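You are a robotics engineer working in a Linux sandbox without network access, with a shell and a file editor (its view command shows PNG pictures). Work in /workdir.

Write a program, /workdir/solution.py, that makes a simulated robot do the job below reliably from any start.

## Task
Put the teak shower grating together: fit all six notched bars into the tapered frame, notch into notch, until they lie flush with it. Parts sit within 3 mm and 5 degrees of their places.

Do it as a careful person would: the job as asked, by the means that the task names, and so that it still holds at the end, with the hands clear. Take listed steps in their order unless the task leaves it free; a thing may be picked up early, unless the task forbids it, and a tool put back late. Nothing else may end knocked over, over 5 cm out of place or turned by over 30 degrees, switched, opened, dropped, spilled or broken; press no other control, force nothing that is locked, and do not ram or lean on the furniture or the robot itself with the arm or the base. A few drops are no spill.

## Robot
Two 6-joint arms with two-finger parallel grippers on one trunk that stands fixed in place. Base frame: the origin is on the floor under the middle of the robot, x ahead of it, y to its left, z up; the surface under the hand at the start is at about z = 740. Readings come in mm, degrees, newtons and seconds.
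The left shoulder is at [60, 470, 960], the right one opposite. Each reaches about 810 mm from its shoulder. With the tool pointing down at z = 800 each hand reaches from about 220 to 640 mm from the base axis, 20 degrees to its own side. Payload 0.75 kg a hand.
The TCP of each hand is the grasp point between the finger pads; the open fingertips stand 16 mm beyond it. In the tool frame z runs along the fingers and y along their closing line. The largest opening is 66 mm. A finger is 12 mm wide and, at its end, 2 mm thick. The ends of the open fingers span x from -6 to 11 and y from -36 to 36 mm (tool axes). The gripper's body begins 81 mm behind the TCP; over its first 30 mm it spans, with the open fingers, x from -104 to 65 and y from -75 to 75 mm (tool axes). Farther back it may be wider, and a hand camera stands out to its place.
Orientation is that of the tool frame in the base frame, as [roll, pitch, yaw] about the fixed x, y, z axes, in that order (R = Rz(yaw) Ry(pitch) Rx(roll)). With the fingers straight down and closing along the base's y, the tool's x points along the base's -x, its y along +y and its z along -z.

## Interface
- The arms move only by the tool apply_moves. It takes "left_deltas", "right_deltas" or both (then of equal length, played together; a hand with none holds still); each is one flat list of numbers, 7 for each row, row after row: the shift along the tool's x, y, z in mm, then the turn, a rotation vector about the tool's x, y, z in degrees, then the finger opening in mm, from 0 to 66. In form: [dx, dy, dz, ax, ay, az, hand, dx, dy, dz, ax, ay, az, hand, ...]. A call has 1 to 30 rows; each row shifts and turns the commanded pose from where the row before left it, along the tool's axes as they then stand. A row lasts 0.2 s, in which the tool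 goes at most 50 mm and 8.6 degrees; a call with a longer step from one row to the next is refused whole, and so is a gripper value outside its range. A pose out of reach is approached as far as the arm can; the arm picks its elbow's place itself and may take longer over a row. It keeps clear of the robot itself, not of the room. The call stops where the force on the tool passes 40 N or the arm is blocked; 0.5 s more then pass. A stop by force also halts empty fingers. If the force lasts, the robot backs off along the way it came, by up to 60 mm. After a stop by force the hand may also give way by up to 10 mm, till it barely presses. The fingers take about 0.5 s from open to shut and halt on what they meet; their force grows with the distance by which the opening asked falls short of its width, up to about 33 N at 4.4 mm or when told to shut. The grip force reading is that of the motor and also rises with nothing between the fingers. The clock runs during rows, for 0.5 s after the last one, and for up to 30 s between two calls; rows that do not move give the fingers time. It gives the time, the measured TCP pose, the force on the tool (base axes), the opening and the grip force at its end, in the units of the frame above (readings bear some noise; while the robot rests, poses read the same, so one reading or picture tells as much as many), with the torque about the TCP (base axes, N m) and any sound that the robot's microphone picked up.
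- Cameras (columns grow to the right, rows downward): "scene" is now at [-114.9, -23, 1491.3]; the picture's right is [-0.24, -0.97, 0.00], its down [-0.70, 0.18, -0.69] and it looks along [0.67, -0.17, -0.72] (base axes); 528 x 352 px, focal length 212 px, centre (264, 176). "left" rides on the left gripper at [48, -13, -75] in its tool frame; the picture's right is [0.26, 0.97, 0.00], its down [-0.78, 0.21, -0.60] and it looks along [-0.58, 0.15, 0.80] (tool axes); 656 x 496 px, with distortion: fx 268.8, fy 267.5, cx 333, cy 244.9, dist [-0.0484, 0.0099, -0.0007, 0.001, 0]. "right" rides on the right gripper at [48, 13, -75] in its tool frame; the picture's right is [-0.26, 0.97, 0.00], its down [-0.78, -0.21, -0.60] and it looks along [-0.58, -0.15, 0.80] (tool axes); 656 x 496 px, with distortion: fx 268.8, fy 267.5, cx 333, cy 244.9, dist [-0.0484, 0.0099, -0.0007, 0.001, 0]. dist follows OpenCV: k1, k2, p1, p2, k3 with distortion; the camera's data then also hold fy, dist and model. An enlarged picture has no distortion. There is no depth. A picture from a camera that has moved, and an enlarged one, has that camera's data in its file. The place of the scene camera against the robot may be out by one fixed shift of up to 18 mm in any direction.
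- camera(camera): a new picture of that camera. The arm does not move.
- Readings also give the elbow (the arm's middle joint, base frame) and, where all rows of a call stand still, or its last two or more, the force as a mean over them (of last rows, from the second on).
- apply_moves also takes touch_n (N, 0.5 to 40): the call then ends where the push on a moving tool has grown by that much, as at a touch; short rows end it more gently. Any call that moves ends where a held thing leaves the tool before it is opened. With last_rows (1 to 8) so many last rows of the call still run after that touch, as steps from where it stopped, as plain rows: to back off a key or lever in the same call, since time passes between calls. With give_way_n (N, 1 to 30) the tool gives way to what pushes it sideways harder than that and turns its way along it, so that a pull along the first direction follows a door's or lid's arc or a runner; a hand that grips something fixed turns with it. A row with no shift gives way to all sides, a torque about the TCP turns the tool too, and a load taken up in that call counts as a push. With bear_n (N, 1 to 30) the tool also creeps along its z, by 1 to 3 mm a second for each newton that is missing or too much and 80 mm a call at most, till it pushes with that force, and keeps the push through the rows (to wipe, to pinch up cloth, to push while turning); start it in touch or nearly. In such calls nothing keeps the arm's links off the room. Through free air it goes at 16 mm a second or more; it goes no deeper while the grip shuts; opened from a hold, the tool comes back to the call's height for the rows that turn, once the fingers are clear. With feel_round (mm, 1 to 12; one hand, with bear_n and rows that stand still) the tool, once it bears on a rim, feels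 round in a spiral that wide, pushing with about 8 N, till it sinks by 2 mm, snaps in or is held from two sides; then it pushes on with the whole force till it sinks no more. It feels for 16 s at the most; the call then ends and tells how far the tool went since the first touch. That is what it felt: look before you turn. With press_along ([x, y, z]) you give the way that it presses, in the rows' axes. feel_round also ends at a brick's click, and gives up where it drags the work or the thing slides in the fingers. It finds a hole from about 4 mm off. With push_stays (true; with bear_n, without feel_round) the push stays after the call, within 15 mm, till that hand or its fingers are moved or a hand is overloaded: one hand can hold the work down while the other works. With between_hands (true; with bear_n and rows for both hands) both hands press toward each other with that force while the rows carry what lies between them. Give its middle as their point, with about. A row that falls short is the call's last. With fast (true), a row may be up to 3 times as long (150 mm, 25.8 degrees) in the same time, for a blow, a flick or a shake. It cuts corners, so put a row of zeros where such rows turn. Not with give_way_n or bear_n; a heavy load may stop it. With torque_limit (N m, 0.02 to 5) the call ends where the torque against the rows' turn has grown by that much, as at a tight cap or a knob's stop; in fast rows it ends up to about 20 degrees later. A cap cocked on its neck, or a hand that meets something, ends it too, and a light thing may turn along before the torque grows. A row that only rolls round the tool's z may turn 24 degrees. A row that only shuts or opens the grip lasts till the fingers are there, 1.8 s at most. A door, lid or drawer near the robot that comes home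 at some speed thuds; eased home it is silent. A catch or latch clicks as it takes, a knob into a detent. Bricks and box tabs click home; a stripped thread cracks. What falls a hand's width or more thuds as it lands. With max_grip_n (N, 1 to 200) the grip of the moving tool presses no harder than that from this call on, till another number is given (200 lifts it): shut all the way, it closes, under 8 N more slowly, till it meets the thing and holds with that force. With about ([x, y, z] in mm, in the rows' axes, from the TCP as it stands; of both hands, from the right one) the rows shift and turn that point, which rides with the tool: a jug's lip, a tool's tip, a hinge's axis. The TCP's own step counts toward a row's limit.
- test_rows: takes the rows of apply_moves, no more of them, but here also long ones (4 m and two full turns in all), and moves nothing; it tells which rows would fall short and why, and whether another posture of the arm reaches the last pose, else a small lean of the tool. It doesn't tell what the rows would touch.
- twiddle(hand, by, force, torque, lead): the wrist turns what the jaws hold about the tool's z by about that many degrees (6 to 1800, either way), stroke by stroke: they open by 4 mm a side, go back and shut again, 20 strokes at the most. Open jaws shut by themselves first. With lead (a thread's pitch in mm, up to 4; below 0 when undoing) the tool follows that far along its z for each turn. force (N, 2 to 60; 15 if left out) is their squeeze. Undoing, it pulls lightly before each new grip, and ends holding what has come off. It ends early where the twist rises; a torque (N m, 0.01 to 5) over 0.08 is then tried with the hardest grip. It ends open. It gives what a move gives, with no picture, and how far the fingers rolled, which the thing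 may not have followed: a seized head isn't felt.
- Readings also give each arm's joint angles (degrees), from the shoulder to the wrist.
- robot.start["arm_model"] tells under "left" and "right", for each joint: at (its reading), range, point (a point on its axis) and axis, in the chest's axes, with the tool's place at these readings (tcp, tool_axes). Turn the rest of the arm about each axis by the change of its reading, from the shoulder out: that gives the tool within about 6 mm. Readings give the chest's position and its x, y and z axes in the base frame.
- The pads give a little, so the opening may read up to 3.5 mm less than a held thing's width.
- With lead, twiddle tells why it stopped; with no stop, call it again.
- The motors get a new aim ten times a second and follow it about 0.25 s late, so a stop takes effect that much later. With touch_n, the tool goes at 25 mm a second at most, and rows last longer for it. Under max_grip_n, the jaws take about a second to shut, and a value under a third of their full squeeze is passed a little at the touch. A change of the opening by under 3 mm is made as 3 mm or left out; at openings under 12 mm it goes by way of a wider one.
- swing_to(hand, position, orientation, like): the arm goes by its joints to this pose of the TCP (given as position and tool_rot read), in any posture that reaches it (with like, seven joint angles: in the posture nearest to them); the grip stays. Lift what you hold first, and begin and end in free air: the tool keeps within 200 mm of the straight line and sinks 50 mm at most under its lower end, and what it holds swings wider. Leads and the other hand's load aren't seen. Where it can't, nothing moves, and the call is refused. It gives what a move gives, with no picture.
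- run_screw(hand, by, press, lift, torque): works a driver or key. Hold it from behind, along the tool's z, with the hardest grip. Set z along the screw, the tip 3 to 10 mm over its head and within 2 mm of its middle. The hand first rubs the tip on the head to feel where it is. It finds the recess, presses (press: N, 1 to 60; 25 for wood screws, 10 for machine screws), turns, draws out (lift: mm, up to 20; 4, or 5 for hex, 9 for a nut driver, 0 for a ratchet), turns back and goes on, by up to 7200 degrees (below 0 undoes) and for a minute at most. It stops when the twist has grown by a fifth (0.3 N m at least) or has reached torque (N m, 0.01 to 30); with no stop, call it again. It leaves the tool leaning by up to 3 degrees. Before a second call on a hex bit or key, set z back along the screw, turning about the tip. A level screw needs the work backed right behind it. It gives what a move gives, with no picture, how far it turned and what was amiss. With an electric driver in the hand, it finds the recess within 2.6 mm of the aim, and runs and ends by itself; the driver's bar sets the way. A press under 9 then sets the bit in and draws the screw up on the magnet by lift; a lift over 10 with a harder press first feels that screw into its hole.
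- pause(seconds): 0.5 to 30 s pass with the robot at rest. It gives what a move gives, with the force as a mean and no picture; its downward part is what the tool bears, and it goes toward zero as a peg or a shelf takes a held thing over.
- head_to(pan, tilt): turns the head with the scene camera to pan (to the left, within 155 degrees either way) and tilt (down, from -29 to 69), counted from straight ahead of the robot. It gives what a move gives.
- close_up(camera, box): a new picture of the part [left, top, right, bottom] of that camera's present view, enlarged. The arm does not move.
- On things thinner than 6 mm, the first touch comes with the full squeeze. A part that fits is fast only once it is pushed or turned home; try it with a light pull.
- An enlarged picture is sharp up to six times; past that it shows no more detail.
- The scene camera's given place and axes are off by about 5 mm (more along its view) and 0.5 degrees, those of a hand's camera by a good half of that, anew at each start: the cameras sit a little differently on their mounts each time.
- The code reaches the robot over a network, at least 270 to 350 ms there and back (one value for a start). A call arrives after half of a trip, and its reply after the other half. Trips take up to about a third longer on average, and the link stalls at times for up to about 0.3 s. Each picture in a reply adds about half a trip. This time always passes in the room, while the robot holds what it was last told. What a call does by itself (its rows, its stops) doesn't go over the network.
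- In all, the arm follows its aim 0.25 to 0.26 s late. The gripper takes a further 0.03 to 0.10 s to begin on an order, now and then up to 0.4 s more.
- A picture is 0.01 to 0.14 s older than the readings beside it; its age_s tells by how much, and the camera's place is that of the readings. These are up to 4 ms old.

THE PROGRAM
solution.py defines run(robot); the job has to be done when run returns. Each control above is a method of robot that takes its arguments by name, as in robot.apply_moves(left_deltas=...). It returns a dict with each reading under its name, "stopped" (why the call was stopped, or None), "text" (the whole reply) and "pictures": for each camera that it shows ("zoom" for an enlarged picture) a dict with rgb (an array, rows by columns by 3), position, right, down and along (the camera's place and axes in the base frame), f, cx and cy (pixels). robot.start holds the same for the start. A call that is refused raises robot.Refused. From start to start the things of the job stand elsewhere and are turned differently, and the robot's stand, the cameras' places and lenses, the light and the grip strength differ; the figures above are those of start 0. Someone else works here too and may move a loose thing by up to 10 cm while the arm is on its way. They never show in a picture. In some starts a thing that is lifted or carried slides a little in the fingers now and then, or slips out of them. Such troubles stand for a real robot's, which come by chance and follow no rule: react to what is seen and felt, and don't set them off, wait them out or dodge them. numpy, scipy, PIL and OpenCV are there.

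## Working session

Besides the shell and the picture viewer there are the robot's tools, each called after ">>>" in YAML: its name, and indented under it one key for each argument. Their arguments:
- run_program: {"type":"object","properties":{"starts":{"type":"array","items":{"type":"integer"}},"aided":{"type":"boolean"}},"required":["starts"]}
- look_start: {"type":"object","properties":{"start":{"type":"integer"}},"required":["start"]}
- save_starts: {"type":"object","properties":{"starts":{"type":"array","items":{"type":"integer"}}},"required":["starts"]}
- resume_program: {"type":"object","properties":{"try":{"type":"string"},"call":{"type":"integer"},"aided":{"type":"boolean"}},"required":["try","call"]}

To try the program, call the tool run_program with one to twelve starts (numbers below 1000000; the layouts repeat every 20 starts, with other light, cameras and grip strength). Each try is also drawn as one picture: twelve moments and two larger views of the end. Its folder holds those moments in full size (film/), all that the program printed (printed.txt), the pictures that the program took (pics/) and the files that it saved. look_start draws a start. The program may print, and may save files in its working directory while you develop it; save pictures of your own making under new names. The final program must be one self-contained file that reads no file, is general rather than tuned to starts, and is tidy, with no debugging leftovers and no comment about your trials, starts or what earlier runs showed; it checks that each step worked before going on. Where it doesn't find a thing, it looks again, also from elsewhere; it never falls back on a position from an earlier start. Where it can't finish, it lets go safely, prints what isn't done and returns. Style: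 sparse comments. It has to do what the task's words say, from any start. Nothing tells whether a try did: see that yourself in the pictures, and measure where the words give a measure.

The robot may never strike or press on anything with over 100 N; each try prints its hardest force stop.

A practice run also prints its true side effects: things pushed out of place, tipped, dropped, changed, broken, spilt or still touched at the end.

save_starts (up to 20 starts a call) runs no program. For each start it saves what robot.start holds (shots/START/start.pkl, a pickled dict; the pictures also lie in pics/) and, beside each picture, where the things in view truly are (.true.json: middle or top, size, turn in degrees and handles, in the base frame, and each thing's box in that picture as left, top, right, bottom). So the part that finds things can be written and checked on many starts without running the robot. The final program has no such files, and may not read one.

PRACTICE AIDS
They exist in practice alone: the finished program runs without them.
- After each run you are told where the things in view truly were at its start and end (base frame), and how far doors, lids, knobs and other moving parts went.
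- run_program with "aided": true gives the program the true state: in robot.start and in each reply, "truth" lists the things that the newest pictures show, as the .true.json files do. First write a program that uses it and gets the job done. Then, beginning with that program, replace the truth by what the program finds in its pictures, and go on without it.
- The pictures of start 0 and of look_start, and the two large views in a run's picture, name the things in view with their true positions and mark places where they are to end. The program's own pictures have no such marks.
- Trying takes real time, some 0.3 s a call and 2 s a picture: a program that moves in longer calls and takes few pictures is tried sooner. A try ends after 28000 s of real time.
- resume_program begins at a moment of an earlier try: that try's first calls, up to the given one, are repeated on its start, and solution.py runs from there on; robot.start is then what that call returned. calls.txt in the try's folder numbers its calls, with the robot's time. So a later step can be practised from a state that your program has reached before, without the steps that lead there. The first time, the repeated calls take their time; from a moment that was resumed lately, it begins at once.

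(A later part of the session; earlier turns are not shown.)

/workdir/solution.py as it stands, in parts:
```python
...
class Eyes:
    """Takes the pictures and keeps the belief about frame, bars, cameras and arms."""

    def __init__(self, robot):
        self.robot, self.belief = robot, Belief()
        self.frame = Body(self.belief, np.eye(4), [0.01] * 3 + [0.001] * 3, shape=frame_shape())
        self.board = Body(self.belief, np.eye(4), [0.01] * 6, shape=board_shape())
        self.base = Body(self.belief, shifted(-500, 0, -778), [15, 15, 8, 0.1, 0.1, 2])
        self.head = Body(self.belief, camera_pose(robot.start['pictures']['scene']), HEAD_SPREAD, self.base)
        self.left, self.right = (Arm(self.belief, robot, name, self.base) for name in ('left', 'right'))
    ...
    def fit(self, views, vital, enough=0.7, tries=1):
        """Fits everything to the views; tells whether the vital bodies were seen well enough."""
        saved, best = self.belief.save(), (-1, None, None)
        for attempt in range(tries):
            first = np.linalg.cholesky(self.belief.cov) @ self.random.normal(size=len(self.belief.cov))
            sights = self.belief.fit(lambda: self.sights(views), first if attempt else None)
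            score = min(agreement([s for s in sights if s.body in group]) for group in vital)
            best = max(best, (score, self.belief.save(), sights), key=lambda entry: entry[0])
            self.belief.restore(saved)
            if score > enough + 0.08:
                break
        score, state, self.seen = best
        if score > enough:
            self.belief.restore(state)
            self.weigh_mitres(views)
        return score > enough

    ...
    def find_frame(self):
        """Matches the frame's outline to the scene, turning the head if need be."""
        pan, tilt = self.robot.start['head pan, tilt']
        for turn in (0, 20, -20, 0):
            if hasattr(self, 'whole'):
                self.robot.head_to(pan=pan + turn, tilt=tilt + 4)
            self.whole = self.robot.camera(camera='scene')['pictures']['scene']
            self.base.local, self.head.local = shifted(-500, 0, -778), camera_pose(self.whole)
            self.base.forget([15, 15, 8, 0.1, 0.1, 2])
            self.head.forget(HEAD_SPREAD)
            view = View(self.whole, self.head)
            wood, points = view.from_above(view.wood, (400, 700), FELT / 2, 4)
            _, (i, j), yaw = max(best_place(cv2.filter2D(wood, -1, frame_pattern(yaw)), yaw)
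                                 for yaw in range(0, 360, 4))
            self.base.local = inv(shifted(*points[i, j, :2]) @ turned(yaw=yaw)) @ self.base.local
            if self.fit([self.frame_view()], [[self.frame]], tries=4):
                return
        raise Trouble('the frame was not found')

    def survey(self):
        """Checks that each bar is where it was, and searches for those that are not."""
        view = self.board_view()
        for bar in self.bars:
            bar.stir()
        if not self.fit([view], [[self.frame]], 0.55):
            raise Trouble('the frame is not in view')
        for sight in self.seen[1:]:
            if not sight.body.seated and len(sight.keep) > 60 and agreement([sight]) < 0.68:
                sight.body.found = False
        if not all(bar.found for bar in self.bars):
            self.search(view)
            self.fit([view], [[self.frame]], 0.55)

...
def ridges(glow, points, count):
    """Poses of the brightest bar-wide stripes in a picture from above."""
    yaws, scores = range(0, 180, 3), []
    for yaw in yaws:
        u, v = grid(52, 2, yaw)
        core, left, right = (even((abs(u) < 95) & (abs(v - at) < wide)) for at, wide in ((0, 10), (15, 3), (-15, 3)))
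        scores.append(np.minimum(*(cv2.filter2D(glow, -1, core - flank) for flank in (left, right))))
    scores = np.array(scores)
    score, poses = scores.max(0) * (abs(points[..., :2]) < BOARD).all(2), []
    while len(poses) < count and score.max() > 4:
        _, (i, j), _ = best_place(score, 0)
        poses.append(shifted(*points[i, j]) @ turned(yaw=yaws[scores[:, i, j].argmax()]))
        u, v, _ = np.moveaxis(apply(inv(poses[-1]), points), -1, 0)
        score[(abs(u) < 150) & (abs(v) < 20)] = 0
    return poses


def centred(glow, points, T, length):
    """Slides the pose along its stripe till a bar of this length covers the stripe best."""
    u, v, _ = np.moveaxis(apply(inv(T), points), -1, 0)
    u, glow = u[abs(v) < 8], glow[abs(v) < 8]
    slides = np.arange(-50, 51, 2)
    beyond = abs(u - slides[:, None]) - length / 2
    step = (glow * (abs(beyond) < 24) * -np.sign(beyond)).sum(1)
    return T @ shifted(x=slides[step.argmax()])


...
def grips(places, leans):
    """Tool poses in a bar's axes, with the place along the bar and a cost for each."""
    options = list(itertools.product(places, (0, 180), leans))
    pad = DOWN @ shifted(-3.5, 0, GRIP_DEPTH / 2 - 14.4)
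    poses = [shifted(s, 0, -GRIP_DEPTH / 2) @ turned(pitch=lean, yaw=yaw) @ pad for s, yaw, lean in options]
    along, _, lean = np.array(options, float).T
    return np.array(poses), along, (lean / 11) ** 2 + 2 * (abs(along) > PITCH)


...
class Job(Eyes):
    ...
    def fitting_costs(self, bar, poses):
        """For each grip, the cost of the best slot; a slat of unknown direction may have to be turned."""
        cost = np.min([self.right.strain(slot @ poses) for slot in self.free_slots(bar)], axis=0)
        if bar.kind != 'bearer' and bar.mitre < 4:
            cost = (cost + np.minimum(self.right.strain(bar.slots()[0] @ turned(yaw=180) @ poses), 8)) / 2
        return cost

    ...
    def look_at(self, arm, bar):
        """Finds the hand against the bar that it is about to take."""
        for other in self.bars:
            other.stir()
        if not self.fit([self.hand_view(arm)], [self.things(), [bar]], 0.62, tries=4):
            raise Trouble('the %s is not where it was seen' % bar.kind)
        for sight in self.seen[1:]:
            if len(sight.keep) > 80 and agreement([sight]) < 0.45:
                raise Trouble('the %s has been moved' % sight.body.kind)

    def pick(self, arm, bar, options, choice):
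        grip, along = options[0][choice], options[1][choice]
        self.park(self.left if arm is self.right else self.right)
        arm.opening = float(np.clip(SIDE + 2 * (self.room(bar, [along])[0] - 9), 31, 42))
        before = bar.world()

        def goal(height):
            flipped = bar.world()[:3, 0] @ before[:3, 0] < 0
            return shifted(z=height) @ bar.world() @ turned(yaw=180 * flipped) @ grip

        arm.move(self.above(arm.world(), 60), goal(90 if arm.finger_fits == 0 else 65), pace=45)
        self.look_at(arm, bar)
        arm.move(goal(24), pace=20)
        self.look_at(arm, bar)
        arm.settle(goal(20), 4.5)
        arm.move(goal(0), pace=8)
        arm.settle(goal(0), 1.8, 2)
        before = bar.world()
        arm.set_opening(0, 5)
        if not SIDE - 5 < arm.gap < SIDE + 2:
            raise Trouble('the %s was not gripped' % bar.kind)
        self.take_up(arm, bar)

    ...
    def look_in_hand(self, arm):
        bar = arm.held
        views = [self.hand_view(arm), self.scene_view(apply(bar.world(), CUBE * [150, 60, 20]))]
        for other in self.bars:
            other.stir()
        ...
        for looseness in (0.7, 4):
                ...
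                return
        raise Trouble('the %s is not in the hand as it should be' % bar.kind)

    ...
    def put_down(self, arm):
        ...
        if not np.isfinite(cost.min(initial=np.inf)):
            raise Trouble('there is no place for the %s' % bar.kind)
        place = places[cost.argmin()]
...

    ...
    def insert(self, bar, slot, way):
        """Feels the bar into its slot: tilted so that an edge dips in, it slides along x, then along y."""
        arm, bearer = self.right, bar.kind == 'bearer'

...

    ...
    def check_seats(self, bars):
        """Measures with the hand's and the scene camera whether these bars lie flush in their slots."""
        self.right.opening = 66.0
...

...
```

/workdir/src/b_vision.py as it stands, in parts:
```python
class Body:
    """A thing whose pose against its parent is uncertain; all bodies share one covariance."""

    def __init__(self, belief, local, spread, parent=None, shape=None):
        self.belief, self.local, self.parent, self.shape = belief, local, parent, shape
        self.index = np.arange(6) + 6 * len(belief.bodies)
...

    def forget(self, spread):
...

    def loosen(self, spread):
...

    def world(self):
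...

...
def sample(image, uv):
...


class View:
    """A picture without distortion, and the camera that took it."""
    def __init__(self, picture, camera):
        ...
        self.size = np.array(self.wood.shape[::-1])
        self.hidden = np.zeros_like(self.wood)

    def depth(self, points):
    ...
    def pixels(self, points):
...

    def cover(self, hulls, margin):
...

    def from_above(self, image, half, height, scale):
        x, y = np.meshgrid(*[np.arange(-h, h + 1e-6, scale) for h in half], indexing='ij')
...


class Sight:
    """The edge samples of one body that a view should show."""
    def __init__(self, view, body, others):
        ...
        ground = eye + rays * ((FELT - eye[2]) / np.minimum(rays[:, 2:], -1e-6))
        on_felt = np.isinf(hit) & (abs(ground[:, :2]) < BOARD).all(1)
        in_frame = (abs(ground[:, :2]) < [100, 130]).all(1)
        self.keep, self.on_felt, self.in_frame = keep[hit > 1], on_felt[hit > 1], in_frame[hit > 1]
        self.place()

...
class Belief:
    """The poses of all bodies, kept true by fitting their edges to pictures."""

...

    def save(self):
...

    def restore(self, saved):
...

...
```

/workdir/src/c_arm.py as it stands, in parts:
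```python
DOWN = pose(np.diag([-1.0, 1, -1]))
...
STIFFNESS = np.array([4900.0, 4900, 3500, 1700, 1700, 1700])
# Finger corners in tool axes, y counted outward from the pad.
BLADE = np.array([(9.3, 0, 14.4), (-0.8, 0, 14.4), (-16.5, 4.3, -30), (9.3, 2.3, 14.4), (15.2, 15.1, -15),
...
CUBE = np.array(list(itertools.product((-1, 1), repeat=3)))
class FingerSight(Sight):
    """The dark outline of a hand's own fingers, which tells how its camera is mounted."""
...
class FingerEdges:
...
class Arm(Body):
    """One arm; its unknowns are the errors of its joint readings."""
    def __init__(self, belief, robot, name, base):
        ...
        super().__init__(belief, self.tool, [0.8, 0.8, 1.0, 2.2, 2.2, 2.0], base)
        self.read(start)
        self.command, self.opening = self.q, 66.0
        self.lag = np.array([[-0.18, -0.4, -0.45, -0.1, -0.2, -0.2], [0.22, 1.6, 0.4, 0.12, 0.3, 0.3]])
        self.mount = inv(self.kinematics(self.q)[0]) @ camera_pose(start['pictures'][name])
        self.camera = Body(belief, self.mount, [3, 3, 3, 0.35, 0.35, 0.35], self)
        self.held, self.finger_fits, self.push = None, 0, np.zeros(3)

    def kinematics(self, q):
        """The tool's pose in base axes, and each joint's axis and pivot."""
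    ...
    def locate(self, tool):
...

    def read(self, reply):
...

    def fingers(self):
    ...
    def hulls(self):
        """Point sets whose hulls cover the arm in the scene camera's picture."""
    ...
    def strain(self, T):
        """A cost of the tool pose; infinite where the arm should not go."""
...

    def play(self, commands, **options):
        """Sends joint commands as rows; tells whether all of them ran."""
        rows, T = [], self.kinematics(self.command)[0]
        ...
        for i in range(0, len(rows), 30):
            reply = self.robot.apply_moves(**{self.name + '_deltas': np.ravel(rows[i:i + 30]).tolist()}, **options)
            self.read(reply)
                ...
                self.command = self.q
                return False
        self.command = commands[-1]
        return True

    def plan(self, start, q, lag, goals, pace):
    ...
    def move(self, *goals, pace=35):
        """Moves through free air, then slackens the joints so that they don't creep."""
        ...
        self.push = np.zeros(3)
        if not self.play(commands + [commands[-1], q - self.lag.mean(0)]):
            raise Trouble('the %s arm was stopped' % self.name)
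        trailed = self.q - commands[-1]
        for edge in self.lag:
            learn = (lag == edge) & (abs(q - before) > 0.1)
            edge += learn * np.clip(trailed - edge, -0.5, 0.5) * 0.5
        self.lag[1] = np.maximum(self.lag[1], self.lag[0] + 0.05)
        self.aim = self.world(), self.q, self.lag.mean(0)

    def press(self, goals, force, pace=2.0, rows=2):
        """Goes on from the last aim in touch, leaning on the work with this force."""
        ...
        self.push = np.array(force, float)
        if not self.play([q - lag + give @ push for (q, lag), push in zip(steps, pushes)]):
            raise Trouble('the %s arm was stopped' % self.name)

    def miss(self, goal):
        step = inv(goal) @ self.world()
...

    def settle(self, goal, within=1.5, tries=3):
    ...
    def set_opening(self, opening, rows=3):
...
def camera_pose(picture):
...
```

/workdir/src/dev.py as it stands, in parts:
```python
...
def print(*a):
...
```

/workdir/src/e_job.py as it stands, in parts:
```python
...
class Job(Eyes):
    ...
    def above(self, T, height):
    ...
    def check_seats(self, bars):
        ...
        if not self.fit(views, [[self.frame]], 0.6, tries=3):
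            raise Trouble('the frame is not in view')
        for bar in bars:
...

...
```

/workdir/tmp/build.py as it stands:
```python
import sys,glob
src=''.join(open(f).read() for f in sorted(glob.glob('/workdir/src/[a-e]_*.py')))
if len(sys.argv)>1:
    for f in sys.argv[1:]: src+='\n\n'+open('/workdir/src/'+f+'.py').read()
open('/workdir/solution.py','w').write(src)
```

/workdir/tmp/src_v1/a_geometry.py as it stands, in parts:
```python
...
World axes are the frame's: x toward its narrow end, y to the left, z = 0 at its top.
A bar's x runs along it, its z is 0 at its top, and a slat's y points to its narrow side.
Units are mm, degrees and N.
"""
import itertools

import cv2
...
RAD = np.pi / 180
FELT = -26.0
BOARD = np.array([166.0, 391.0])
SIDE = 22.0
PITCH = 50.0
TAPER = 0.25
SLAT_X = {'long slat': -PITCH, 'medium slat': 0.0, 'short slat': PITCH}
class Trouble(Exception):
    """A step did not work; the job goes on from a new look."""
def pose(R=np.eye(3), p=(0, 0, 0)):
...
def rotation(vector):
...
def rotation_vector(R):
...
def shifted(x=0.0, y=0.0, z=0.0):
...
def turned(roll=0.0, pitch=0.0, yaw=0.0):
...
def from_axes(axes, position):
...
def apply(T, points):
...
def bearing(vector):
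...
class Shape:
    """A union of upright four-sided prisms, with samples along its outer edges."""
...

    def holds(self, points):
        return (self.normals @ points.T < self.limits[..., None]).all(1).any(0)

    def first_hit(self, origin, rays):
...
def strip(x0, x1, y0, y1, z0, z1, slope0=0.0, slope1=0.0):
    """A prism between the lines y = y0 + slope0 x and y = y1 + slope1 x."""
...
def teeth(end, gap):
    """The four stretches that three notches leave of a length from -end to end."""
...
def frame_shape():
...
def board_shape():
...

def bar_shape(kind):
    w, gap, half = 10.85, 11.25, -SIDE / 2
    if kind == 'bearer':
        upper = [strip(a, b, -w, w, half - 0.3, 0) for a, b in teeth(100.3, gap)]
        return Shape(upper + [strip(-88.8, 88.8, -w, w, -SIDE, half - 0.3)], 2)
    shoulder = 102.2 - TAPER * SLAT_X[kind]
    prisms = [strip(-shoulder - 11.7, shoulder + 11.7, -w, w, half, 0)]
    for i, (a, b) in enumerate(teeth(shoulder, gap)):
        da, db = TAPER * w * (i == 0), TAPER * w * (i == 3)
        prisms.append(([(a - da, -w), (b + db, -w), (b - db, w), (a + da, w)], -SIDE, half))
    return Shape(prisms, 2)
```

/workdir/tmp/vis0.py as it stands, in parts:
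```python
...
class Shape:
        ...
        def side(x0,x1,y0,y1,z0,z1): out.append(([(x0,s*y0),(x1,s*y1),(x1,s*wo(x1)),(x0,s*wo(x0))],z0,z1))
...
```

```bash
cd /workdir && cp -r src tmp/src_v2 && python3 - <<'E'
def sub(path, old, new, count=1):
    s=open(path).read()
    assert old in s, (path, old)
    open(path,'w').write(s.replace(old,new,count))
g='src/a_geometry.py'
sub(g,"A bar's x runs along it, its z is 0 at its top, and a slat's y points to its narrow side.","A bar's axes sit in its middle, x along it and z through whichever face is on top.")
sub(g,"import itertools\n","import copy\nimport itertools\n")
sub(g,"""    def holds(self, points):""","""    def rotated(self, T):
        shape = copy.copy(self)
        for name in ('normals', 'corners', 'points', 'along', 'outward'):
            setattr(shape, name, apply(T, getattr(self, name)))
        return shape

    def holds(self, points):""")
s=open(g).read()
a=s.index("def bar_shape(kind):")
s=s[:a]+'''def bar_shape(kind):
    """An upright bar; a slat's narrow side is toward y."""
    w, gap, h = 10.85, 11.25, SIDE / 2
    if kind == 'bearer':
        upper = [strip(a, b, -w, w, -0.3, h) for a, b in teeth(100.3, gap)]
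        return Shape(upper + [strip(-88.8, 88.8, -w, w, -h, -0.3)], 2)
    shoulder = 102.2 - TAPER * SLAT_X[kind]
    prisms = [strip(-shoulder - 11.7, shoulder + 11.7, -w, w, 0, h)]
    for i, (a, b) in enumerate(teeth(shoulder, gap)):
        da, db = TAPER * w * (i == 0), TAPER * w * (i == 3)
        prisms.append(([(a - da, -w), (b + db, -w), (b - db, w), (a + da, w)], -h, 0))
    return Shape(prisms, 2)
'''
open(g,'w').write(s)

c='src/c_arm.py'
sub(c,"""        self.read(start)
        self.command, self.opening = self.q, 66.0
        self.lag = np.array([[-0.18, -0.4, -0.45, -0.1, -0.2, -0.2], [0.22, 1.6, 0.4, 0.12, 0.3, 0.3]])
        self.mount = inv(self.kinematics(self.q)[0]) @ camera_pose(start['pictures'][name])
""","""        self.read(start)
        self.mount = inv(self.kinematics(self.q)[0]) @ camera_pose(start['pictures'][name])
        self.command, self.opening, self.lag = self.q, 66.0, LAG.copy()
        # Rows count from the commanded pose, so it is set to a known one.
        self.read(robot.swing_to(hand=name, position=start[name + '_position'], orientation=start[name + '_tool_rot'],
                                 like=start[name + '_joint angles']))
""")
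sub(c,"""# Finger corners""","""LAG = np.array([[-0.18, -0.3, -0.35, -0.2, -0.15, -0.25], [0.18, 1.9, 0.6, 0.2, 0.4, 0.25]])
# Finger corners""")
sub(c,"""        if not self.play(commands + [commands[-1], q - self.lag.mean(0)]):
            raise Trouble('the %s arm was stopped' % self.name)
        trailed = self.q - commands[-1]
        for edge in self.lag:
            learn = (lag == edge) & (abs(q - before) > 0.1)
            edge += learn * np.clip(trailed - edge, -0.5, 0.5) * 0.5
        self.lag[1] = np.maximum(self.lag[1], self.lag[0] + 0.05)
        self.aim""","""        self.play(commands + commands[-1:])
        trailed = self.q - commands[-1]
        for edge in self.lag:
            learn = (lag == edge) & (abs(q - before) > 0.1)
            edge += learn * np.clip(trailed - edge, -0.5, 0.5) * 0.4
        self.lag = np.sort(np.clip(self.lag, LAG - 0.8, LAG + 0.8), axis=0) + [[-0.001], [0.001]]
        self.play([self.q - self.lag.mean(0)])
        self.aim""")
sub(c,'''        """Sends joint commands as rows; tells whether all of them ran."""''','''        """Sends joint commands as rows."""''')
sub(c,"def play(self, commands, **options):","def play(self, commands):")
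sub(c,".tolist()}, **options)",".tolist()})")
sub(c,"""                return False
        self.command = commands[-1]
        return True
""","""                raise Trouble('the %s arm was stopped' % self.name)
        self.command = commands[-1]
""")
sub(c,"""        if not self.play([q - lag + give @ push for (q, lag), push in zip(steps, pushes)]):
            raise Trouble('the %s arm was stopped' % self.name)
""","""        self.play([q - lag + give @ push for (q, lag), push in zip(steps, pushes)])
""")
E
cat > src/d_eyes.py <<'E'


LYING = shifted(z=FELT + SIDE / 2)
FLUSH = shifted(z=-SIDE / 2)
# How far a pose may be out: along x, y, z and about them.
HEAD_SPREAD = [8, 8, 8, 0.4, 0.4, 0.4]
RESTING = np.array([1, 1, 0.2, 0.15, 0.05, 0.5])
SEATED = np.array([0.2, 0.2, 0.1, 0.1, 0.03, 0.06])
UNSETTLED = np.array([1.5, 1, 1.5, 1.5, 0.8, 0.5])
ON_FELT = np.array([5, 2.5, 0.2, 0.1, 0.05, 1.5])
ON_PILE = np.array([7, 5, 6, 6, 4, 2])


class Bar(Body):
    """A bar; its shape is rolled by quarter turns and swung end for end within its axes."""

    def __init__(self, belief, kind):
        super().__init__(belief, LYING, RESTING)
        self.kind, self.found, self.seated, self.failures = kind, False, False, 0
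        shape = bar_shape(kind)
        self.shapes = [[shape.rotated(turned(roll=90 * k) @ turned(yaw=yaw)) for yaw in (0, 180)] for k in range(4)]
        self.length = 2 * shape.corners[..., 0].max()
        self.set_roll(0)

    def set_roll(self, roll):
        self.roll, self.rolls, self.mitre = roll, np.zeros(4), 0.0

    @property
    def shape(self):
        return self.shapes[self.roll][int(self.mitre < 0)]

    def slots(self):
        if self.kind == 'bearer':
            return [shifted(y=y) @ turned(yaw=yaw) @ FLUSH for y in (0, PITCH, -PITCH) for yaw in (0, 180)]
        return [shifted(x=SLAT_X[self.kind]) @ turned(yaw=90 if self.mitre < 0 else -90) @ FLUSH]

    def box(self, margin=0.0):
        return apply(self.world(), CUBE * (np.array([self.length, SIDE, SIDE]) / 2 + margin))

    def flat(self):
        return self.box()[:, 2].max() < FELT + SIDE + 2.5

    def distance_to(self, T):
        ends = [(-100, 0, 0), (100, 0, 0), (0, SIDE / 2, 0), (0, -SIDE / 2, 0)]
        return norm(apply(self.world(), ends) - apply(T, ends), axis=1).max()

    def stir(self):
        if self.parent is None and not self.seated:
            self.loosen([0.8, 0.8, 0, 0, 0, 0.4])

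    def check_seat(self):
        slot = min(self.slots(), key=self.distance_to)
        self.seated = self.found and self.roll == 0 and self.distance_to(slot) < 2
        if self.seated:
            self.local = slot
            self.forget(SEATED)


class Eyes:
    """Takes the pictures and keeps the belief about frame, bars, cameras and arms."""

    def __init__(self, robot):
        self.robot, self.belief = robot, Belief()
        self.frame = Body(self.belief, np.eye(4), [0.01] * 3 + [0.001] * 3)
        self.board = Body(self.belief, np.eye(4), [0.01] * 6)
        self.frame.shape, self.board.shape = frame_shape(), board_shape()
        self.base = Body(self.belief, shifted(-500, 0, -778), [15, 15, 8, 0.1, 0.1, 2])
        self.head = Body(self.belief, camera_pose(robot.start['pictures']['scene']), HEAD_SPREAD, self.base)
        self.left, self.right = (Arm(self.belief, robot, name, self.base) for name in ('left', 'right'))
        self.bars = [Bar(self.belief, kind) for kind in ['bearer'] * 3 + list(SLAT_X)]
        self.random = np.random.default_rng(0)
        self.whole = self.earlier = None
        self.seen = []

    def things(self):
        return [self.frame] + [bar for bar in self.bars if bar.found]

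    def sights(self, views, bodies=None):
        things = self.things()
        return [Sight(view, body, things + [self.board]) for view in views for body in bodies or things]

    def scene_view(self, points):
        whole = View(self.whole, self.head)
        uv = whole.pixels(points)
        size = whole.size * np.clip((np.ptp(uv, axis=0) / whole.size).max(), 1 / 6, 1)
        low = np.clip((uv.min(0) + uv.max(0) - size) / 2, 0, whole.size - size)
        box = np.r_[low, low + size].round().astype(int).tolist()
        view = View(self.robot.close_up(camera='scene', box=box)['pictures']['zoom'], self.head)
        view.hidden = view.cover(self.left.hulls() + self.right.hulls(), 2)
        self.head.loosen([0.1] * 3 + [0.01] * 3)
        return view

    def frame_view(self):
        return self.scene_view(CUBE * [120, 150, 22])

    def board_view(self):
        return self.scene_view(CUBE * np.r_[BOARD + 15, 15] + [0, 0, FELT + 15])

    def hand_view(self, arm):
        height, width = self.robot.start['pictures'][arm.name]['rgb'].shape[:2]
        picture = self.robot.close_up(camera=arm.name, box=[0, 0, width, height])['pictures']['zoom']
        arm.locate(camera_pose(picture) @ inv(arm.mount))
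        arm.loosen(0.06 + 0.003 * norm(arm.q - arm.looked_at))
        arm.looked_at = arm.q
        view = View(picture, arm.camera)
        if arm.gap > 30 and arm.finger_fits < 3:
            arm.shape = FingerEdges(arm.fingers())
            self.belief.fit(lambda: [FingerSight(view, arm)])
            arm.finger_fits += 1
        view.hidden = view.cover([apply(arm.world(), part) for part in arm.fingers()], 3)
        return view

    def fit(self, views, vital, enough=0.7, tries=1):
        """Fits everything to the views; tells whether the vital bodies were seen well enough."""
        saved, best = self.belief.save(), (-1, None, None)
        for attempt in range(tries):
            first = np.linalg.cholesky(self.belief.cov) @ self.random.normal(size=len(self.belief.cov))
            sights = self.belief.fit(lambda: self.sights(views), first if attempt else None)
            score = min(agreement([s for s in sights if s.body in group]) for group in vital)
            best = max(best, (score, self.belief.save(), sights), key=lambda entry: entry[0])
            self.belief.restore(saved)
            if score > enough + 0.08:
                break
        score, state, self.seen = best
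        if score > enough:
            self.belief.restore(state)
            for bar in self.bars:
                if bar.found and not bar.seated and self.agreement(bar) > 0.6:
                    self.weigh_turns(views, bar)
            self.seen = self.sights(views)
        return score > enough

    def agreement(self, body):
        return agreement([s for s in self.seen if s.body is body])

    def support(self, views, bar, part=lambda shape: 1):
        return sum(np.sum((s.matches() - 0.6) * (part(bar.shape) + np.zeros(len(bar.shape.points)))[s.keep])
                   for s in self.sights(views, [bar]))

    def weigh_turns(self, views, bar):
        """Gathers evidence on which face of a bar is up, and on which side of a slat is the narrow one."""
        roll, mitre, votes = bar.roll, bar.mitre, []
        for bar.roll in range(4):
            bar.rolls = bar.rolls + np.eye(4)[bar.roll] * self.support(views, bar)
        bar.roll = int(bar.rolls.argmax())
        if bar.kind != 'bearer':
            upright = bar.shapes[0][0]
            shoulder = (abs(upright.points[:, 0]) > bar.length / 2 - 16) & (upright.points[:, 2] < -0.5) & \
                       (abs(upright.along[:, 0]) < 0.9)
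            for bar.mitre in (1, -1):
                votes.append(self.support(views, bar, lambda shape: shoulder))
            bar.mitre = mitre * (bar.roll == roll) + votes[0] - votes[1]

    def find_frame(self):
        """Matches the frame's outline to the scene, turning the head if need be."""
        pan, tilt = self.robot.start['head pan, tilt']
        for turn in (0, 20, -20, 0):
            if self.whole is not None:
                self.robot.head_to(pan=pan + turn, tilt=tilt + 4)
            self.whole = self.robot.camera(camera='scene')['pictures']['scene']
            self.base.local, self.head.local = shifted(-500, 0, -778), camera_pose(self.whole)
            self.base.forget([15, 15, 8, 0.1, 0.1, 2])
            self.head.forget(HEAD_SPREAD)
            view = View(self.whole, self.head)
            wood, points = view.from_above(view.wood, (400, 700), FELT / 2, 4)
            _, (i, j), yaw = max(best_place(cv2.filter2D(wood, -1, frame_pattern(yaw)), yaw)
                                 for yaw in range(0, 360, 4))
            self.base.local = inv(shifted(*points[i, j, :2]) @ turned(yaw=yaw)) @ self.base.local
            if self.fit([self.frame_view()], [[self.frame]], tries=4):
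                return
        raise Trouble('the frame was not found')

    def survey(self):
        """Checks that each bar is where it was, and searches for those that are not."""
        view = self.board_view()
        for bar in self.bars:
            bar.stir()
        if not self.fit([view], [[self.frame]], 0.55):
            raise Trouble('the frame is not in view')
        for sight in self.seen[1:]:
            if not sight.body.seated and len(sight.keep) > 60 and agreement([sight]) < 0.68:
                sight.body.found = False
        self.search(view, self.earlier)
        if all(bar.found for bar in self.bars):
            self.earlier = view

    def search(self, view, earlier=None):
        """Looks for lost bars in the wood that is not accounted for, or that has changed."""
        for _ in range(3):
            lost = [bar for bar in self.bars if not bar.found]
            if not lost:
                return
            known = [apply(thing.world(), corners) for thing in self.things() for corners in thing.shape.corners]
            strange = 1 - view.cover(known, 0)
            if earlier is not None:
                strange = np.maximum(strange, view.changes(earlier))
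            unknown = copy.copy(view)
            unknown.wood, unknown.masked = view.wood * strange * (1 - view.hidden), True
            glow, points = view.from_above((view.rgb[..., 0] - view.rgb[..., 2]) * unknown.wood, BOARD + 60, -4, 2)
            trials = []
            for T in ridges(glow, points, len(lost) + 2):
                close = self.scene_view(apply(T, CUBE * [160, 35, 25]))
                for bar in {bar.kind: bar for bar in lost}.values():
                    trials += self.try_places(unknown, close, bar, centred(glow, points, T, bar.length))
            if not self.accept(trials, lost):
                return

    def try_places(self, view, close, bar, top):
        """Fits a bar to a stripe: as lying on the felt, and if that is poor, as lying on other things."""
        eye, trials = view.camera.world()[:3, 3], []
        for height, spread in ((0, ON_FELT), (6, ON_PILE), (16, ON_PILE), (27, ON_PILE)):
            saved = self.belief.save()
            bar.local = shifted(*(eye - top[:3, 3]) / (eye[2] - top[2, 3]) * height) @ top @ FLUSH
            bar.forget(spread)
            bar.set_roll(0)
            self.belief.fit(lambda: self.sights([view], [bar]))
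            for _ in range(2):
                own = self.belief.cov[np.ix_(bar.index, bar.index)]
                bar.forget(np.minimum(spread, 2 * np.sqrt(np.diag(own)) + 0.2 * spread))
                sight, = self.belief.fit(lambda: self.sights([close], [bar]))
                bar.rolls = np.zeros(4)
                self.weigh_turns([close], bar)
            sight, = self.sights([close], [bar])
            matches, lengthwise = sight.matches(), abs(bar.shape.along[sight.keep, 0]) > 0.9
            score = min(matches[part].sum() / (part.sum() + 3) for part in (lengthwise, ~lengthwise))
            merit = np.sum((matches - 0.6) * np.where(lengthwise, 0.4, 1)) - 8 * (height > 0)
            trials.append((merit, score, bar.kind, bar.local, bar.roll, bar.mitre, height > 0))
            self.belief.restore(saved)
            if score > 0.85:
                break
        return trials

    def accept(self, trials, lost):
        for merit, score, kind, T, roll, mitre, piled in sorted(trials, key=lambda trial: -trial[0]):
            bar = next((bar for bar in lost if bar.kind == kind and not bar.found), None)
            if bar is None or score < 0.62:
                continue
            core = apply(T, np.linspace(-1, 1, 41)[:, None] * [bar.length / 2, 0, 0])
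            clash = sum((abs(apply(inv(other.world()), core)) < [other.length / 2, 14, 9]).all(1).sum()
                        for other in self.bars if other.found)
            eye = self.head.world()[:3, 3]
            hidden = sum(np.isfinite(other.shape.first_hit(apply(inv(other.world()), eye), (core - eye) @ other.world()[:3, :3])).mean()
                         for other in lost if other.found)
            print('   trial', kind, round(merit), round(score, 2), T[:3, 3], rotation_vector(T[:3, :3]), roll, piled, clash, round(hidden, 2))
            if clash < 12 and hidden < 0.6:
                bar.local, bar.found = T, True
                bar.set_roll(roll)
                bar.mitre = mitre
                bar.forget(ON_PILE * 0.4 if piled else RESTING)
        return any(bar.found for bar in lost)


def grid(half, scale, yaw):
    x, y = np.mgrid[-half:half + 1, -half:half + 1] * scale
    c, s = np.cos(yaw * RAD), np.sin(yaw * RAD)
    return c * x + s * y, c * y - s * x


def even(mask):
    return (mask / mask.sum()).astype(np.float32)


def best_place(score, yaw):
    return score.max(), np.unravel_index(score.argmax(), score.shape), yaw


def frame_pattern(yaw):
    x, y = grid(56, 4, yaw)
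    out = np.maximum(abs(x) - 103, abs(y) - 116 + TAPER * x)
    return even(abs(out) < 13) - even((out < -20) & (out > -45)) / 2 - even((out > 22) & (out < 42)) / 2


def ridges(glow, points, count):
    """Poses of the brightest bar-wide stripes in a picture from above."""
    yaws, scores = range(0, 180, 3), []
    for yaw in yaws:
        u, v = grid(52, 2, yaw)
        core, left, right = (even((abs(u) < 95) & (abs(v - at) < wide)) for at, wide in ((0, 10), (15, 3), (-15, 3)))
        scores.append(np.minimum(*(cv2.filter2D(glow, -1, core - flank) for flank in (left, right))))
    scores = np.array(scores)
    score, poses = scores.max(0) * (abs(points[..., :2]) < BOARD + [0, 10]).all(2), []
    while len(poses) < count and score.max() > 4:
        _, (i, j), _ = best_place(score, 0)
        poses.append(shifted(*points[i, j]) @ turned(yaw=yaws[scores[:, i, j].argmax()]))
        u, v, _ = np.moveaxis(apply(inv(poses[-1]), points), -1, 0)
        score[(abs(u) < 150) & (abs(v) < 20)] = 0
    return poses


def centred(glow, points, T, length):
    """Slides the pose along its stripe till a bar of this length covers the stripe best."""
    u, v, _ = np.moveaxis(apply(inv(T), points), -1, 0)
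    u, glow = u[abs(v) < 8], glow[abs(v) < 8]
    slides = np.arange(-50, 51, 2)
    beyond = abs(u - slides[:, None]) - length / 2
    step = (glow * (abs(beyond) < 24) * -np.sign(beyond)).sum(1)
    return T @ shifted(x=slides[step.argmax()])
E
python3 - <<'E'
def sub(path, old, new, count=1):
    s=open(path).read()
    assert old in s, (path, old)
    open(path,'w').write(s.replace(old,new,count))
v='/workdir/src/b_vision.py'
sub(v,"spread, parent=None, shape=None):\n        self.belief, self.local, self.parent, self.shape = belief, local, parent, shape","spread, parent=None):\n        self.belief, self.local, self.parent = belief, local, parent")
sub(v,"        self.hidden = np.zeros_like(self.wood)\n","        self.hidden, self.masked = np.zeros_like(self.wood), False\n")
sub(v,"""    def from_above(""","""    def changes(self, earlier):
        \"\"\"From 0 to 1, how much each pixel differs from an earlier picture of the same camera.\"\"\"
        uv = (np.stack(np.meshgrid(*map(np.arange, self.size)), -1) - self.centre) / self.f * earlier.f + earlier.centre
        difference = np.min([norm(self.rgb - sample(earlier.rgb, uv + shift), axis=2)
                             for shift in itertools.product((-0.8, 0, 0.8), repeat=2)], axis=0)
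        return np.clip((cv2.morphologyEx(difference, cv2.MORPH_CLOSE, np.ones((3, 3))) - 6) / 10, 0, 1)

    def from_above(""")
sub(v,"""        on_felt = np.isinf(hit) & (abs(ground[:, :2]) < BOARD).all(1)
""","""        on_felt = np.isinf(hit) & (abs(ground[:, :2]) < BOARD).all(1)
        if view.masked:
            on_felt = np.isinf(shape.first_hit(apply(inv(T), eye), rays @ T[:3, :3]))
""")
E
```

```text
(no output)
```

```bash
cd /workdir && cat > src/e_job.py <<'E'


GRIP_DEPTH = 13.5
# The middle of the pads' hold, in tool axes.
PAD = np.array([3.5, 0, 14.4 - GRIP_DEPTH / 2])
IN_HAND = np.array([1.5, 0.7, 1.5, 0.7, 1.0, 0.7])


def grips(places, leans):
    """Tool poses in a bar's axes, with the place along the bar and a cost for each."""
    options = list(itertools.product(places, (0, 180), leans))
    poses = [shifted(s, 0, (SIDE - GRIP_DEPTH) / 2) @ turned(pitch=lean, yaw=yaw) @ DOWN @ shifted(*-PAD)
             for s, yaw, lean in options]
    along, _, lean = np.array(options, float).T
    return np.array(poses), along, (lean / 11) ** 2 + 2 * (abs(along) > PITCH)


FITTING_GRIPS = grips((25, -25), (0, -7, 7, -14, 14))
MOVING_GRIPS = grips((25, -25, 72, -72), (0, -10, 10, -20, 20, -32))
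TOPPLING_GRIPS = grips((25, -25), (0, -10, 10, -20, 20))


def above(T, height):
    return shifted(z=max(0, height - T[2, 3])) @ T


class Planner(Eyes):
    """Chooses grips, slots and places; a plan is a cost, an arm and the number of a grip."""

    def obstacles(self, bar):
        return np.concatenate([apply(thing.world(), thing.shape.points) for thing in self.things() if thing is not bar])

    def lies_on(self, upper, lower):
        u, v, w = apply(inv(lower.world()), upper.core()).T
        return upper is not lower and ((abs(u) < lower.length / 2 + 8) & (abs(v) < 19) & (w > 8)).any()

    def over_frame(self, bar):
        x, y, _ = bar.core().T
        return ((abs(x) < 120) & (abs(y) < 133 - TAPER * x)).any()

    def room(self, bar, along):
        """The free width on either side of a bar, at each place where the fingers may come down."""
        u, v, w = apply(inv(bar.world()), self.obstacles(bar)).T
        near = (w > SIDE / 2 - GRIP_DEPTH + 2) & (abs(u - np.array(along)[:, None]) < 12)
        return np.array([np.where(near & (v * side > 0), abs(v), 60).min(1) for side in (1, -1)]) - SIDE / 2

    def pick_costs(self, arm, bar, options):
        poses, along, cost = options
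        room = self.room(bar, along).min(0)
        doubt = self.random.uniform(0, min(2 * bar.failures, 6), len(cost))
        return cost + doubt + arm.strain(bar.world() @ poses) + (np.maximum(22 - room, 0) / 7) ** 2 + 20 * (room < 5)

    def free_slots(self, bar):
        taken = [other.world()[:3, 3] for other in self.bars if other.seated and other.kind == bar.kind]
        return [slot for slot in bar.slots() if all(norm(middle - slot[:3, 3]) > 15 for middle in taken)]

    def fitting_costs(self, bar, poses):
        """For each grip, the cost of the best slot; a slat of unknown direction may have to be turned."""
        cost = np.min([self.right.strain(slot @ poses) for slot in self.free_slots(bar)], axis=0)
        if bar.kind != 'bearer' and abs(bar.mitre) < 4:
            cost = (cost + np.minimum(self.right.strain(bar.slots()[0] @ turned(yaw=180) @ poses), 8)) / 2
        return cost

    def tightness(self, bar, places):
        """A cost of laying the bar at each place; infinite where it doesn't fit."""
        steps = np.linspace(-1, 1, 17)[:, None] * (bar.length / 2 - 7)
        line = places[:, None, :2, 3] + steps * places[:, None, :2, 0]
        keep = (abs(line) < BOARD - 14).all((1, 2)) & (abs(places[:, :2, 3]) > [120, 140]).any(1)
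        tall, low = (cKDTree(points[:, :2]).query(line[keep], distance_upper_bound=40)[0] - SIDE / 2
                     for points in (self.obstacles(bar), self.board.shape.points))
        tight = sum((np.maximum(want - gaps.min(1), 0) / unit) ** 2
                    for gaps, want, unit in ((tall, 12, 4), (tall[:, 4:13], 24, 6), (low, 10, 4)))
        cost = np.full(len(places), np.inf)
        cost[keep] = np.where(np.minimum(tall, low).min(1) > 4, tight, np.inf)
        return cost

    def toppling_costs(self, bar, places):
        """For each side, the cost of rolling a tipped bar over toward it from each place."""
        return {side: self.tightness(bar, places @ shifted(y=side * SIDE))
                for side in ((1,), (1, -1), (-1,))[bar.roll - 1]}

    def spots(self, bar):
        """Free places on the felt, each with its cost for tightness and for the step that follows."""
        x, y, yaw = np.mgrid[-150:151:6, -372:373:12, 0:360:15].reshape(3, -1)
        places = np.array([turned(yaw=angle) @ LYING for angle in range(0, 360, 15)])[yaw // 15]
        places[:, :2, 3] = np.c_[x, y]
        cost = self.tightness(bar, places)
        places, cost = places[np.isfinite(cost)], cost[np.isfinite(cost)]
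        if bar.roll == 0:
            poses, _, lean = FITTING_GRIPS
            onward = lean + self.fitting_costs(bar, poses) + self.right.strain(places[:, None] @ poses)
        else:
            poses, _, lean = TOPPLING_GRIPS
            onward = lean + np.minimum(*(arm.strain(places[:, None] @ poses) for arm in (self.left, self.right)))
            cost = cost + np.min(list(self.toppling_costs(bar, places).values()), axis=0)
        cost = cost + onward.min(1)
        return places[np.isfinite(cost)], cost[np.isfinite(cost)]

    def fitting_plan(self, bar):
        cost = self.pick_costs(self.right, bar, FITTING_GRIPS) + self.fitting_costs(bar, FITTING_GRIPS[0])
        return cost.min(), self.right, cost.argmin()

    def toppling_plan(self, bar):
        poses, _, lean = TOPPLING_GRIPS
        tight = min(cost[0] for cost in self.toppling_costs(bar, bar.world()[None]).values())
        costs = [(tight + lean + arm.strain(bar.world() @ poses), arm) for arm in (self.left, self.right)]
        return cheapest((cost.min(), arm, cost.argmin()) for cost, arm in costs)

    def moving_plan(self, bar):
        places, cost = self.spots(bar)
        costs = [((cost[:, None] + arm.strain(places[:, None] @ MOVING_GRIPS[0])).min(0, initial=np.inf) +
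                  self.pick_costs(arm, bar, MOVING_GRIPS), arm) for arm in (self.left, self.right)]
        return cheapest((cost.min(), arm, cost.argmin()) for cost, arm in costs)


def cheapest(plans):
    return min(plans, key=lambda plan: plan[0], default=(np.inf,))


class Job(Planner):
    def park(self, arm):
        goal = self.base.world() @ shifted(300, np.sign(arm.pivots[0, 1]) * 620, 960) @ DOWN
        if arm.miss(goal) > 60:
            arm.move(above(arm.world(), 70), goal, pace=45)

    def look_at(self, arm, bar):
        """Finds the hand against the bar that it is about to touch."""
        for other in self.bars:
            other.stir()
        roll, bar.found = bar.roll, self.fit([self.hand_view(arm)], [self.things(), [bar]], 0.62, tries=4)
        if not bar.found or bar.roll != roll:
            raise Trouble('the %s does not lie as it was seen' % bar.kind)
        for sight in self.seen[1:]:
            if not sight.body.seated and len(sight.keep) > 80 and agreement([sight]) < 0.45:
                sight.body.found = False
                raise Trouble('the %s has been moved' % sight.body.kind)

    def approach(self, arm, bar, grip):
        """Brings the hand over its grip by sight; gives the tool's pose for each height over that."""
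        def goal(height):
            return bar.world() @ shifted(z=height) @ grip

        self.park(self.left if arm is self.right else self.right)
        arm.move(above(arm.world(), 70), goal(90 if arm.finger_fits == 0 else 65), pace=45)
        self.look_at(arm, bar)
        arm.move(goal(26), pace=20)
        self.look_at(arm, bar)
        return goal

    def pick(self, arm, bar, options, choice):
        room = self.room(bar, [options[1][choice]])[:, 0]
        play = np.clip(np.maximum(room / 2 - 1.2, room - 9), 1.5, 10)
        arm.opening = SIDE + play.sum()
        goal = self.approach(arm, bar, shifted(y=(play[0] - play[1]) / 2) @ options[0][choice])
        arm.move(goal(18), pace=5)
        arm.settle(goal(18), max(0.8, play.min() / 2))
        arm.move(goal(0), pace=6)
        arm.settle(goal(0), 1.8, 2)
        arm.set_opening(0, 5)
        if not SIDE - 5 < arm.gap < SIDE + 2:
            raise Trouble('the %s was not gripped' % bar.kind)
        # The fingers centre the bar between them and square it up.
        T = inv(arm.world()) @ bar.world()
        ahead, side = T[:3, 0] * [1, 0, 1], np.array([0, np.sign(T[1, 1]), 0])
        bar.local = from_axes([ahead, side, np.cross(ahead, side)], T[:3, 3] * [1, 0, 1])
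        bar.parent, arm.held = arm, bar
        bar.forget(IN_HAND)

    def carry(self, arm, place):
        bar = arm.held
        height = self.obstacles(bar)[:, 2].max() + 30
        lifted = shifted(z=max(0, height - SIDE / 2 - bar.box()[:, 2].min())) @ bar.world()
        arm.move(arm.holding(lifted), arm.holding(above(place, height)), pace=28)
        self.look_in_hand(arm)

    def look_in_hand(self, arm):
        bar = arm.held
        views = [self.hand_view(arm), self.scene_view(bar.box(35))]
        for other in self.bars:
            other.stir()
        others = [thing for thing in self.things() if thing is not bar]
        for looseness in (0.7, 4):
            bar.loosen(IN_HAND * looseness)
            if self.fit(views, [others, [bar]], 0.68, tries=3):
                return
        raise Trouble('the %s is not in the hand as it should be' % bar.kind)

    def let_go(self, arm):
        bar, arm.held = arm.held, None
        if bar is not None:
            bar.local, bar.parent = bar.world(), None
            bar.forget(UNSETTLED)
        arm.set_opening(31, 4)
        arm.move(arm.world() @ shifted(z=-25), pace=10)

    def put_down(self, arm):
        bar = arm.held
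        places, cost = self.spots(bar)
        cost = cost + arm.strain(arm.holding(places))
        if not np.isfinite(cost.min(initial=np.inf)):
            raise Trouble('there is no place for the %s' % bar.kind)
        place = places[cost.argmin()]
        self.carry(arm, place)
        arm.move(arm.holding(shifted(z=30) @ place), pace=10)
        arm.settle(arm.holding(shifted(z=28) @ place), 3)
        arm.move(arm.holding(shifted(z=4) @ place), pace=8)
        arm.press([arm.holding(place)], [0, 0, -3])
        self.let_go(arm)
        bar.local = shifted(*bar.local[:2, 3]) @ turned(yaw=bearing(bar.local[:3, 0])) @ LYING
        bar.forget(RESTING * [2, 2, 1, 1, 1, 2])

    def move_bar(self, bar, arm, choice):
        self.pick(arm, bar, MOVING_GRIPS, choice)
        self.put_down(arm)

    def topple_bar(self, bar, arm, choice):
        """Rolls a tipped bar over its lower edge, with the shut fingertips on its top."""
        costs = self.toppling_costs(bar, bar.world()[None])
        side, back = min(costs, key=lambda side: costs[side][0]), 6.0
        arm.opening = 40.0
        goal = self.approach(arm, bar, shifted(0, side * (SIDE / 2 + 2.3 - back), GRIP_DEPTH) @ TOPPLING_GRIPS[0][choice])
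        arm.set_opening(0)
        arm.move(goal(4), pace=6)
        arm.settle(goal(3), 1)
        arm.press([goal(0)], [0, 0, -3], 1)
        print('   touch', (inv(goal(0)) @ arm.world())[:3, 3], arm.force)
        across, tip = bar.world()[:3, 1] * side, np.array([0, -back, SIDE])
        arc = [rotation([-angle, 0, 0]) @ tip - tip for angle in range(10, 71, 10)]
        arm.press([shifted(*across * y + [0, 0, z]) @ goal(0) for _, y, z in arc], [0, 0, -3], 1.5)
        print('   rolled', (inv(goal(0)) @ arm.world())[:3, 3], arm.force)
        bar.found = False
        arm.move(shifted(*across * 5 + [0, 0, 5]) @ arm.world(), shifted(*across * 5 + [0, 0, 30]) @ arm.world(), pace=5)
        arm.opening = 40.0

    def fit_bar(self, bar, arm, choice):
        self.pick(arm, bar, FITTING_GRIPS, choice)
        for way in (1, -1, 1):
            here = arm.world()[:3, 0]
            cost, slot = cheapest((arm.strain(arm.holding(slot)) + (1 - arm.holding(slot)[:3, 0] @ here) / 4, slot)
                                  for slot in self.free_slots(bar))
            if np.isinf(cost):
                break
            self.carry(arm, slot)
            along, _, height = apply(inv(bar.local), PAD)
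            print('   in hand', round(along, 1), round(height, 1), round(bar.mitre), bar.roll)
            if bar.roll or height < -3 or abs(abs(along) - 25) > 5 and bar.kind != 'bearer':
                break
            if any(np.allclose(slot, other) for other in bar.slots()) and self.insert(bar, slot, way):
                self.let_go(arm)
                return self.check_seats([bar])
        self.put_down(arm)

    def insert(self, bar, slot, way):
        """Feels the bar into its slot: tilted so that an edge dips in, it slides along x, then along y."""
        arm = self.right

        def at(x, y, z, roll=0.0, pitch=0.0):
            place = shifted(*slot[:3, 3] + [x * way, y * way, z]) @ turned(roll * way, pitch * way)
            return arm.holding(place @ pose(slot[:3, :3]))

        def slide(name, goals, force, pace):
            arm.press(goals, np.multiply(force, [way, way, 1]), pace)
            T = bar.world()
            print('  ', name, T[:3, 3] - slot[:3, 3], rotation_vector(T[:3, :3] @ slot[:3, :3].T), arm.force)
            return T[2, 3] - slot[2, 3]

        roll, pitch, top = (-3, 2, 19) if bar.kind == 'bearer' else (0, 3, 22.3)
        arm.move(at(-4.5, -4.5, 31, roll, pitch), pace=8)
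        arm.settle(at(-4.5, -4.5, 30, roll, pitch), 2)
        slide('touch', [at(-4.5, -4.5, top, roll, pitch)], (0, 0, -4), 3)
        slide('sweep x', [at(1.5, -4.5, top, roll, pitch)], (4, 0, -5), 1.2)
        if slide('half', [at(1, -4.5, 11, roll)], (2, 0, -5), 2.5) > 15:
            slide('shake x', [at(x, -4.5, 11, roll) for x in (-1.5, 1)], (0, 0, -3), 1)
        slide('sweep y', [at(0, 2.5, 11, roll)], (0, 4, -5), 1)
        if slide('down', [at(0, 0.5, 0)], (0, 1, -6), 2.5) > 2:
            slide('shake', [at(x, y, 0) for x, y in ((0, -2), (-2, 0), (0, 2), (2, 0), (0, 0))], (0, 0, -3), 1)
        height = slide('home', [], (0, 0, -11), 1)
        self.base.loosen([0.7, 0.7, 0, 0, 0, 0.05])
        slide('relax', [] if height < 3 else [arm.world()], (0, 0, -1), 3)
        self.look_in_hand(arm)
        T = bar.world()
        print('   seen', T[:3, 3] - slot[:3, 3], rotation_vector(T[:3, :3] @ slot[:3, :3].T), round(self.agreement(bar), 2), round(bar.distance_to(slot), 1))
        return bar.distance_to(slot) < 5

    def check_seats(self, bars):
        """Measures with the hand's and the scene camera whether these bars lie flush in their slots."""
        self.right.opening = 66.0
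        self.right.move(above(self.right.world(), 55))
        for bar in bars:
            bar.forget(UNSETTLED)
        if not self.fit([self.hand_view(self.right), self.frame_view()], [[self.frame]], 0.6, tries=3):
            raise Trouble('the frame is not in view')
        for bar in bars:
            slot = min(bar.slots(), key=bar.distance_to)
            print('   seat', bar.kind, round(self.agreement(bar), 2), round(bar.distance_to(slot), 1), bar.roll, round(bar.mitre))
            bar.found = self.agreement(bar) > 0.6
            bar.check_seat()

    def step(self):
        """Moves one bar on: first those that lie in the way, then the bearers, then the slats."""
        loose = [bar for bar in self.bars if bar.found and not bar.seated]
        bearers_in = all(bar.seated for bar in self.bars if bar.kind == 'bearer')
        due = [bar for bar in loose if (bar.kind != 'bearer') == bearers_in]
        free = [bar for bar in loose if not any(self.lies_on(other, bar) for other in loose)]
        in_way = [bar for bar in free if self.over_frame(bar) or any(self.lies_on(bar, other) for other in loose)]
        bars = in_way or [bar for bar in due if bar in free]
        fitting = [bar for bar in bars if bar in due and bar.roll == 0 and
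                   not any(self.over_frame(other) for other in loose if other is not bar)]
        tipped = [bar for bar in bars if bar.roll and bar.flat() and not in_way]
        for action, plan, choices, limit in ((self.fit_bar, self.fitting_plan, fitting, 14),
                                             (self.topple_bar, self.toppling_plan, tipped, 14),
                                             (self.move_bar, self.moving_plan, bars, np.inf)):
            cost, *chosen = cheapest((*plan(bar), bar) for bar in choices)
            if cost < limit:
                arm, choice, bar = chosen
                print('do', action.__name__, arm.name, bar.kind, bar.world()[:3, 3], rotation_vector(bar.world()[:3, :3]), bar.roll, round(cost, 1), choice, self.robot.n)
                bar.failures += 1
                action(bar, arm, choice)
                bar.failures -= 1
                return
        raise Trouble('no bar can be taken')

    def clear(self):
        for arm in (self.left, self.right):
            if arm.held is not None and arm.gap > SIDE - 6:
                try:
                    self.put_down(arm)
                except Trouble as trouble:
                    print('Again:', trouble)
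            if arm.held is not None:
                print('   lost at', arm.held.world()[:3, 3], bearing(arm.held.world()[:3, 0]))
                arm.held.found = False
            if arm.opening == 0:
                self.let_go(arm)
            self.park(arm)

    def work(self):
        self.clear()
        self.find_frame()
        for _ in range(ROUNDS):
            try:
                self.clear()
                self.survey()
                print('survey', [(b.kind[:3], b.found and b.world()[:3, 3].round().astype(int).tolist(), b.roll, round(float(b.mitre))) for b in self.bars if not b.seated])
                if all(bar.seated for bar in self.bars):
                    self.right.move(shifted(z=80) @ DOWN, pace=45)
                    self.check_seats(self.bars)
                    if all(bar.seated for bar in self.bars):
                        self.clear()
                        return True
                    continue
                self.step()
            except Trouble as trouble:
                print('Again:', trouble, self.robot.n)
        self.clear()
        return False


ROUNDS = 22


def run(robot):
    print('All' if Job(robot).work() else 'Not')
E
python3 - <<'E'
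def sub(path, old, new, count=1):
    s=open(path).read()
    assert old in s, (path, old)
    open(path,'w').write(s.replace(old,new,count))
sub('/workdir/src/c_arm.py',"""    def miss(self, goal):""","""    def holding(self, T):
        \"\"\"The tool's pose that brings the held bar to this pose.\"\"\"
        return T @ inv(self.held.local)

    def miss(self, goal):""")
e='/workdir/src/d_eyes.py'
sub(e,"""    def flat(self):""","""    def core(self):
        return apply(self.world(), np.linspace(-1, 1, 41)[:, None] * [self.length / 2, 0, 0])

    def flat(self):""")
E
cat > src/x_topple.py <<'E'
def experiment(robot):
    job = Job(robot)
    job.clear(); job.find_frame(); job.survey()
    def show():
        print('Again survey', [(b.kind[:3], b.found and b.world()[:3, 3].round().astype(int).tolist(), b.roll, round(float(b.mitre))) for b in job.bars])
    show()
    for kind, y in (('long slat', -340), ('bearer', 334)):
        bar = min((b for b in job.bars if b.kind == kind and b.found), key=lambda b: abs(b.world()[1, 3] - y))
        for i in range(4):
            try:
                if not bar.found: break
                side = np.sign(bar.world()[1, 1]) * np.sign(y) * (1 if i % 2 == 0 else -1)
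                job.toppling_costs = lambda bar, places: {side: np.zeros(len(places))}
                cost, arm, choice = job.toppling_plan(bar)
                print('topple', kind, arm.name, side, robot.n)
                job.topple_bar(bar, arm, choice)
            except Trouble as t:
                print('Again', t)
            job.clear(); job.survey(); show()
E
python3 tmp/build.py dev x_topple
```

```text
(no output)
```

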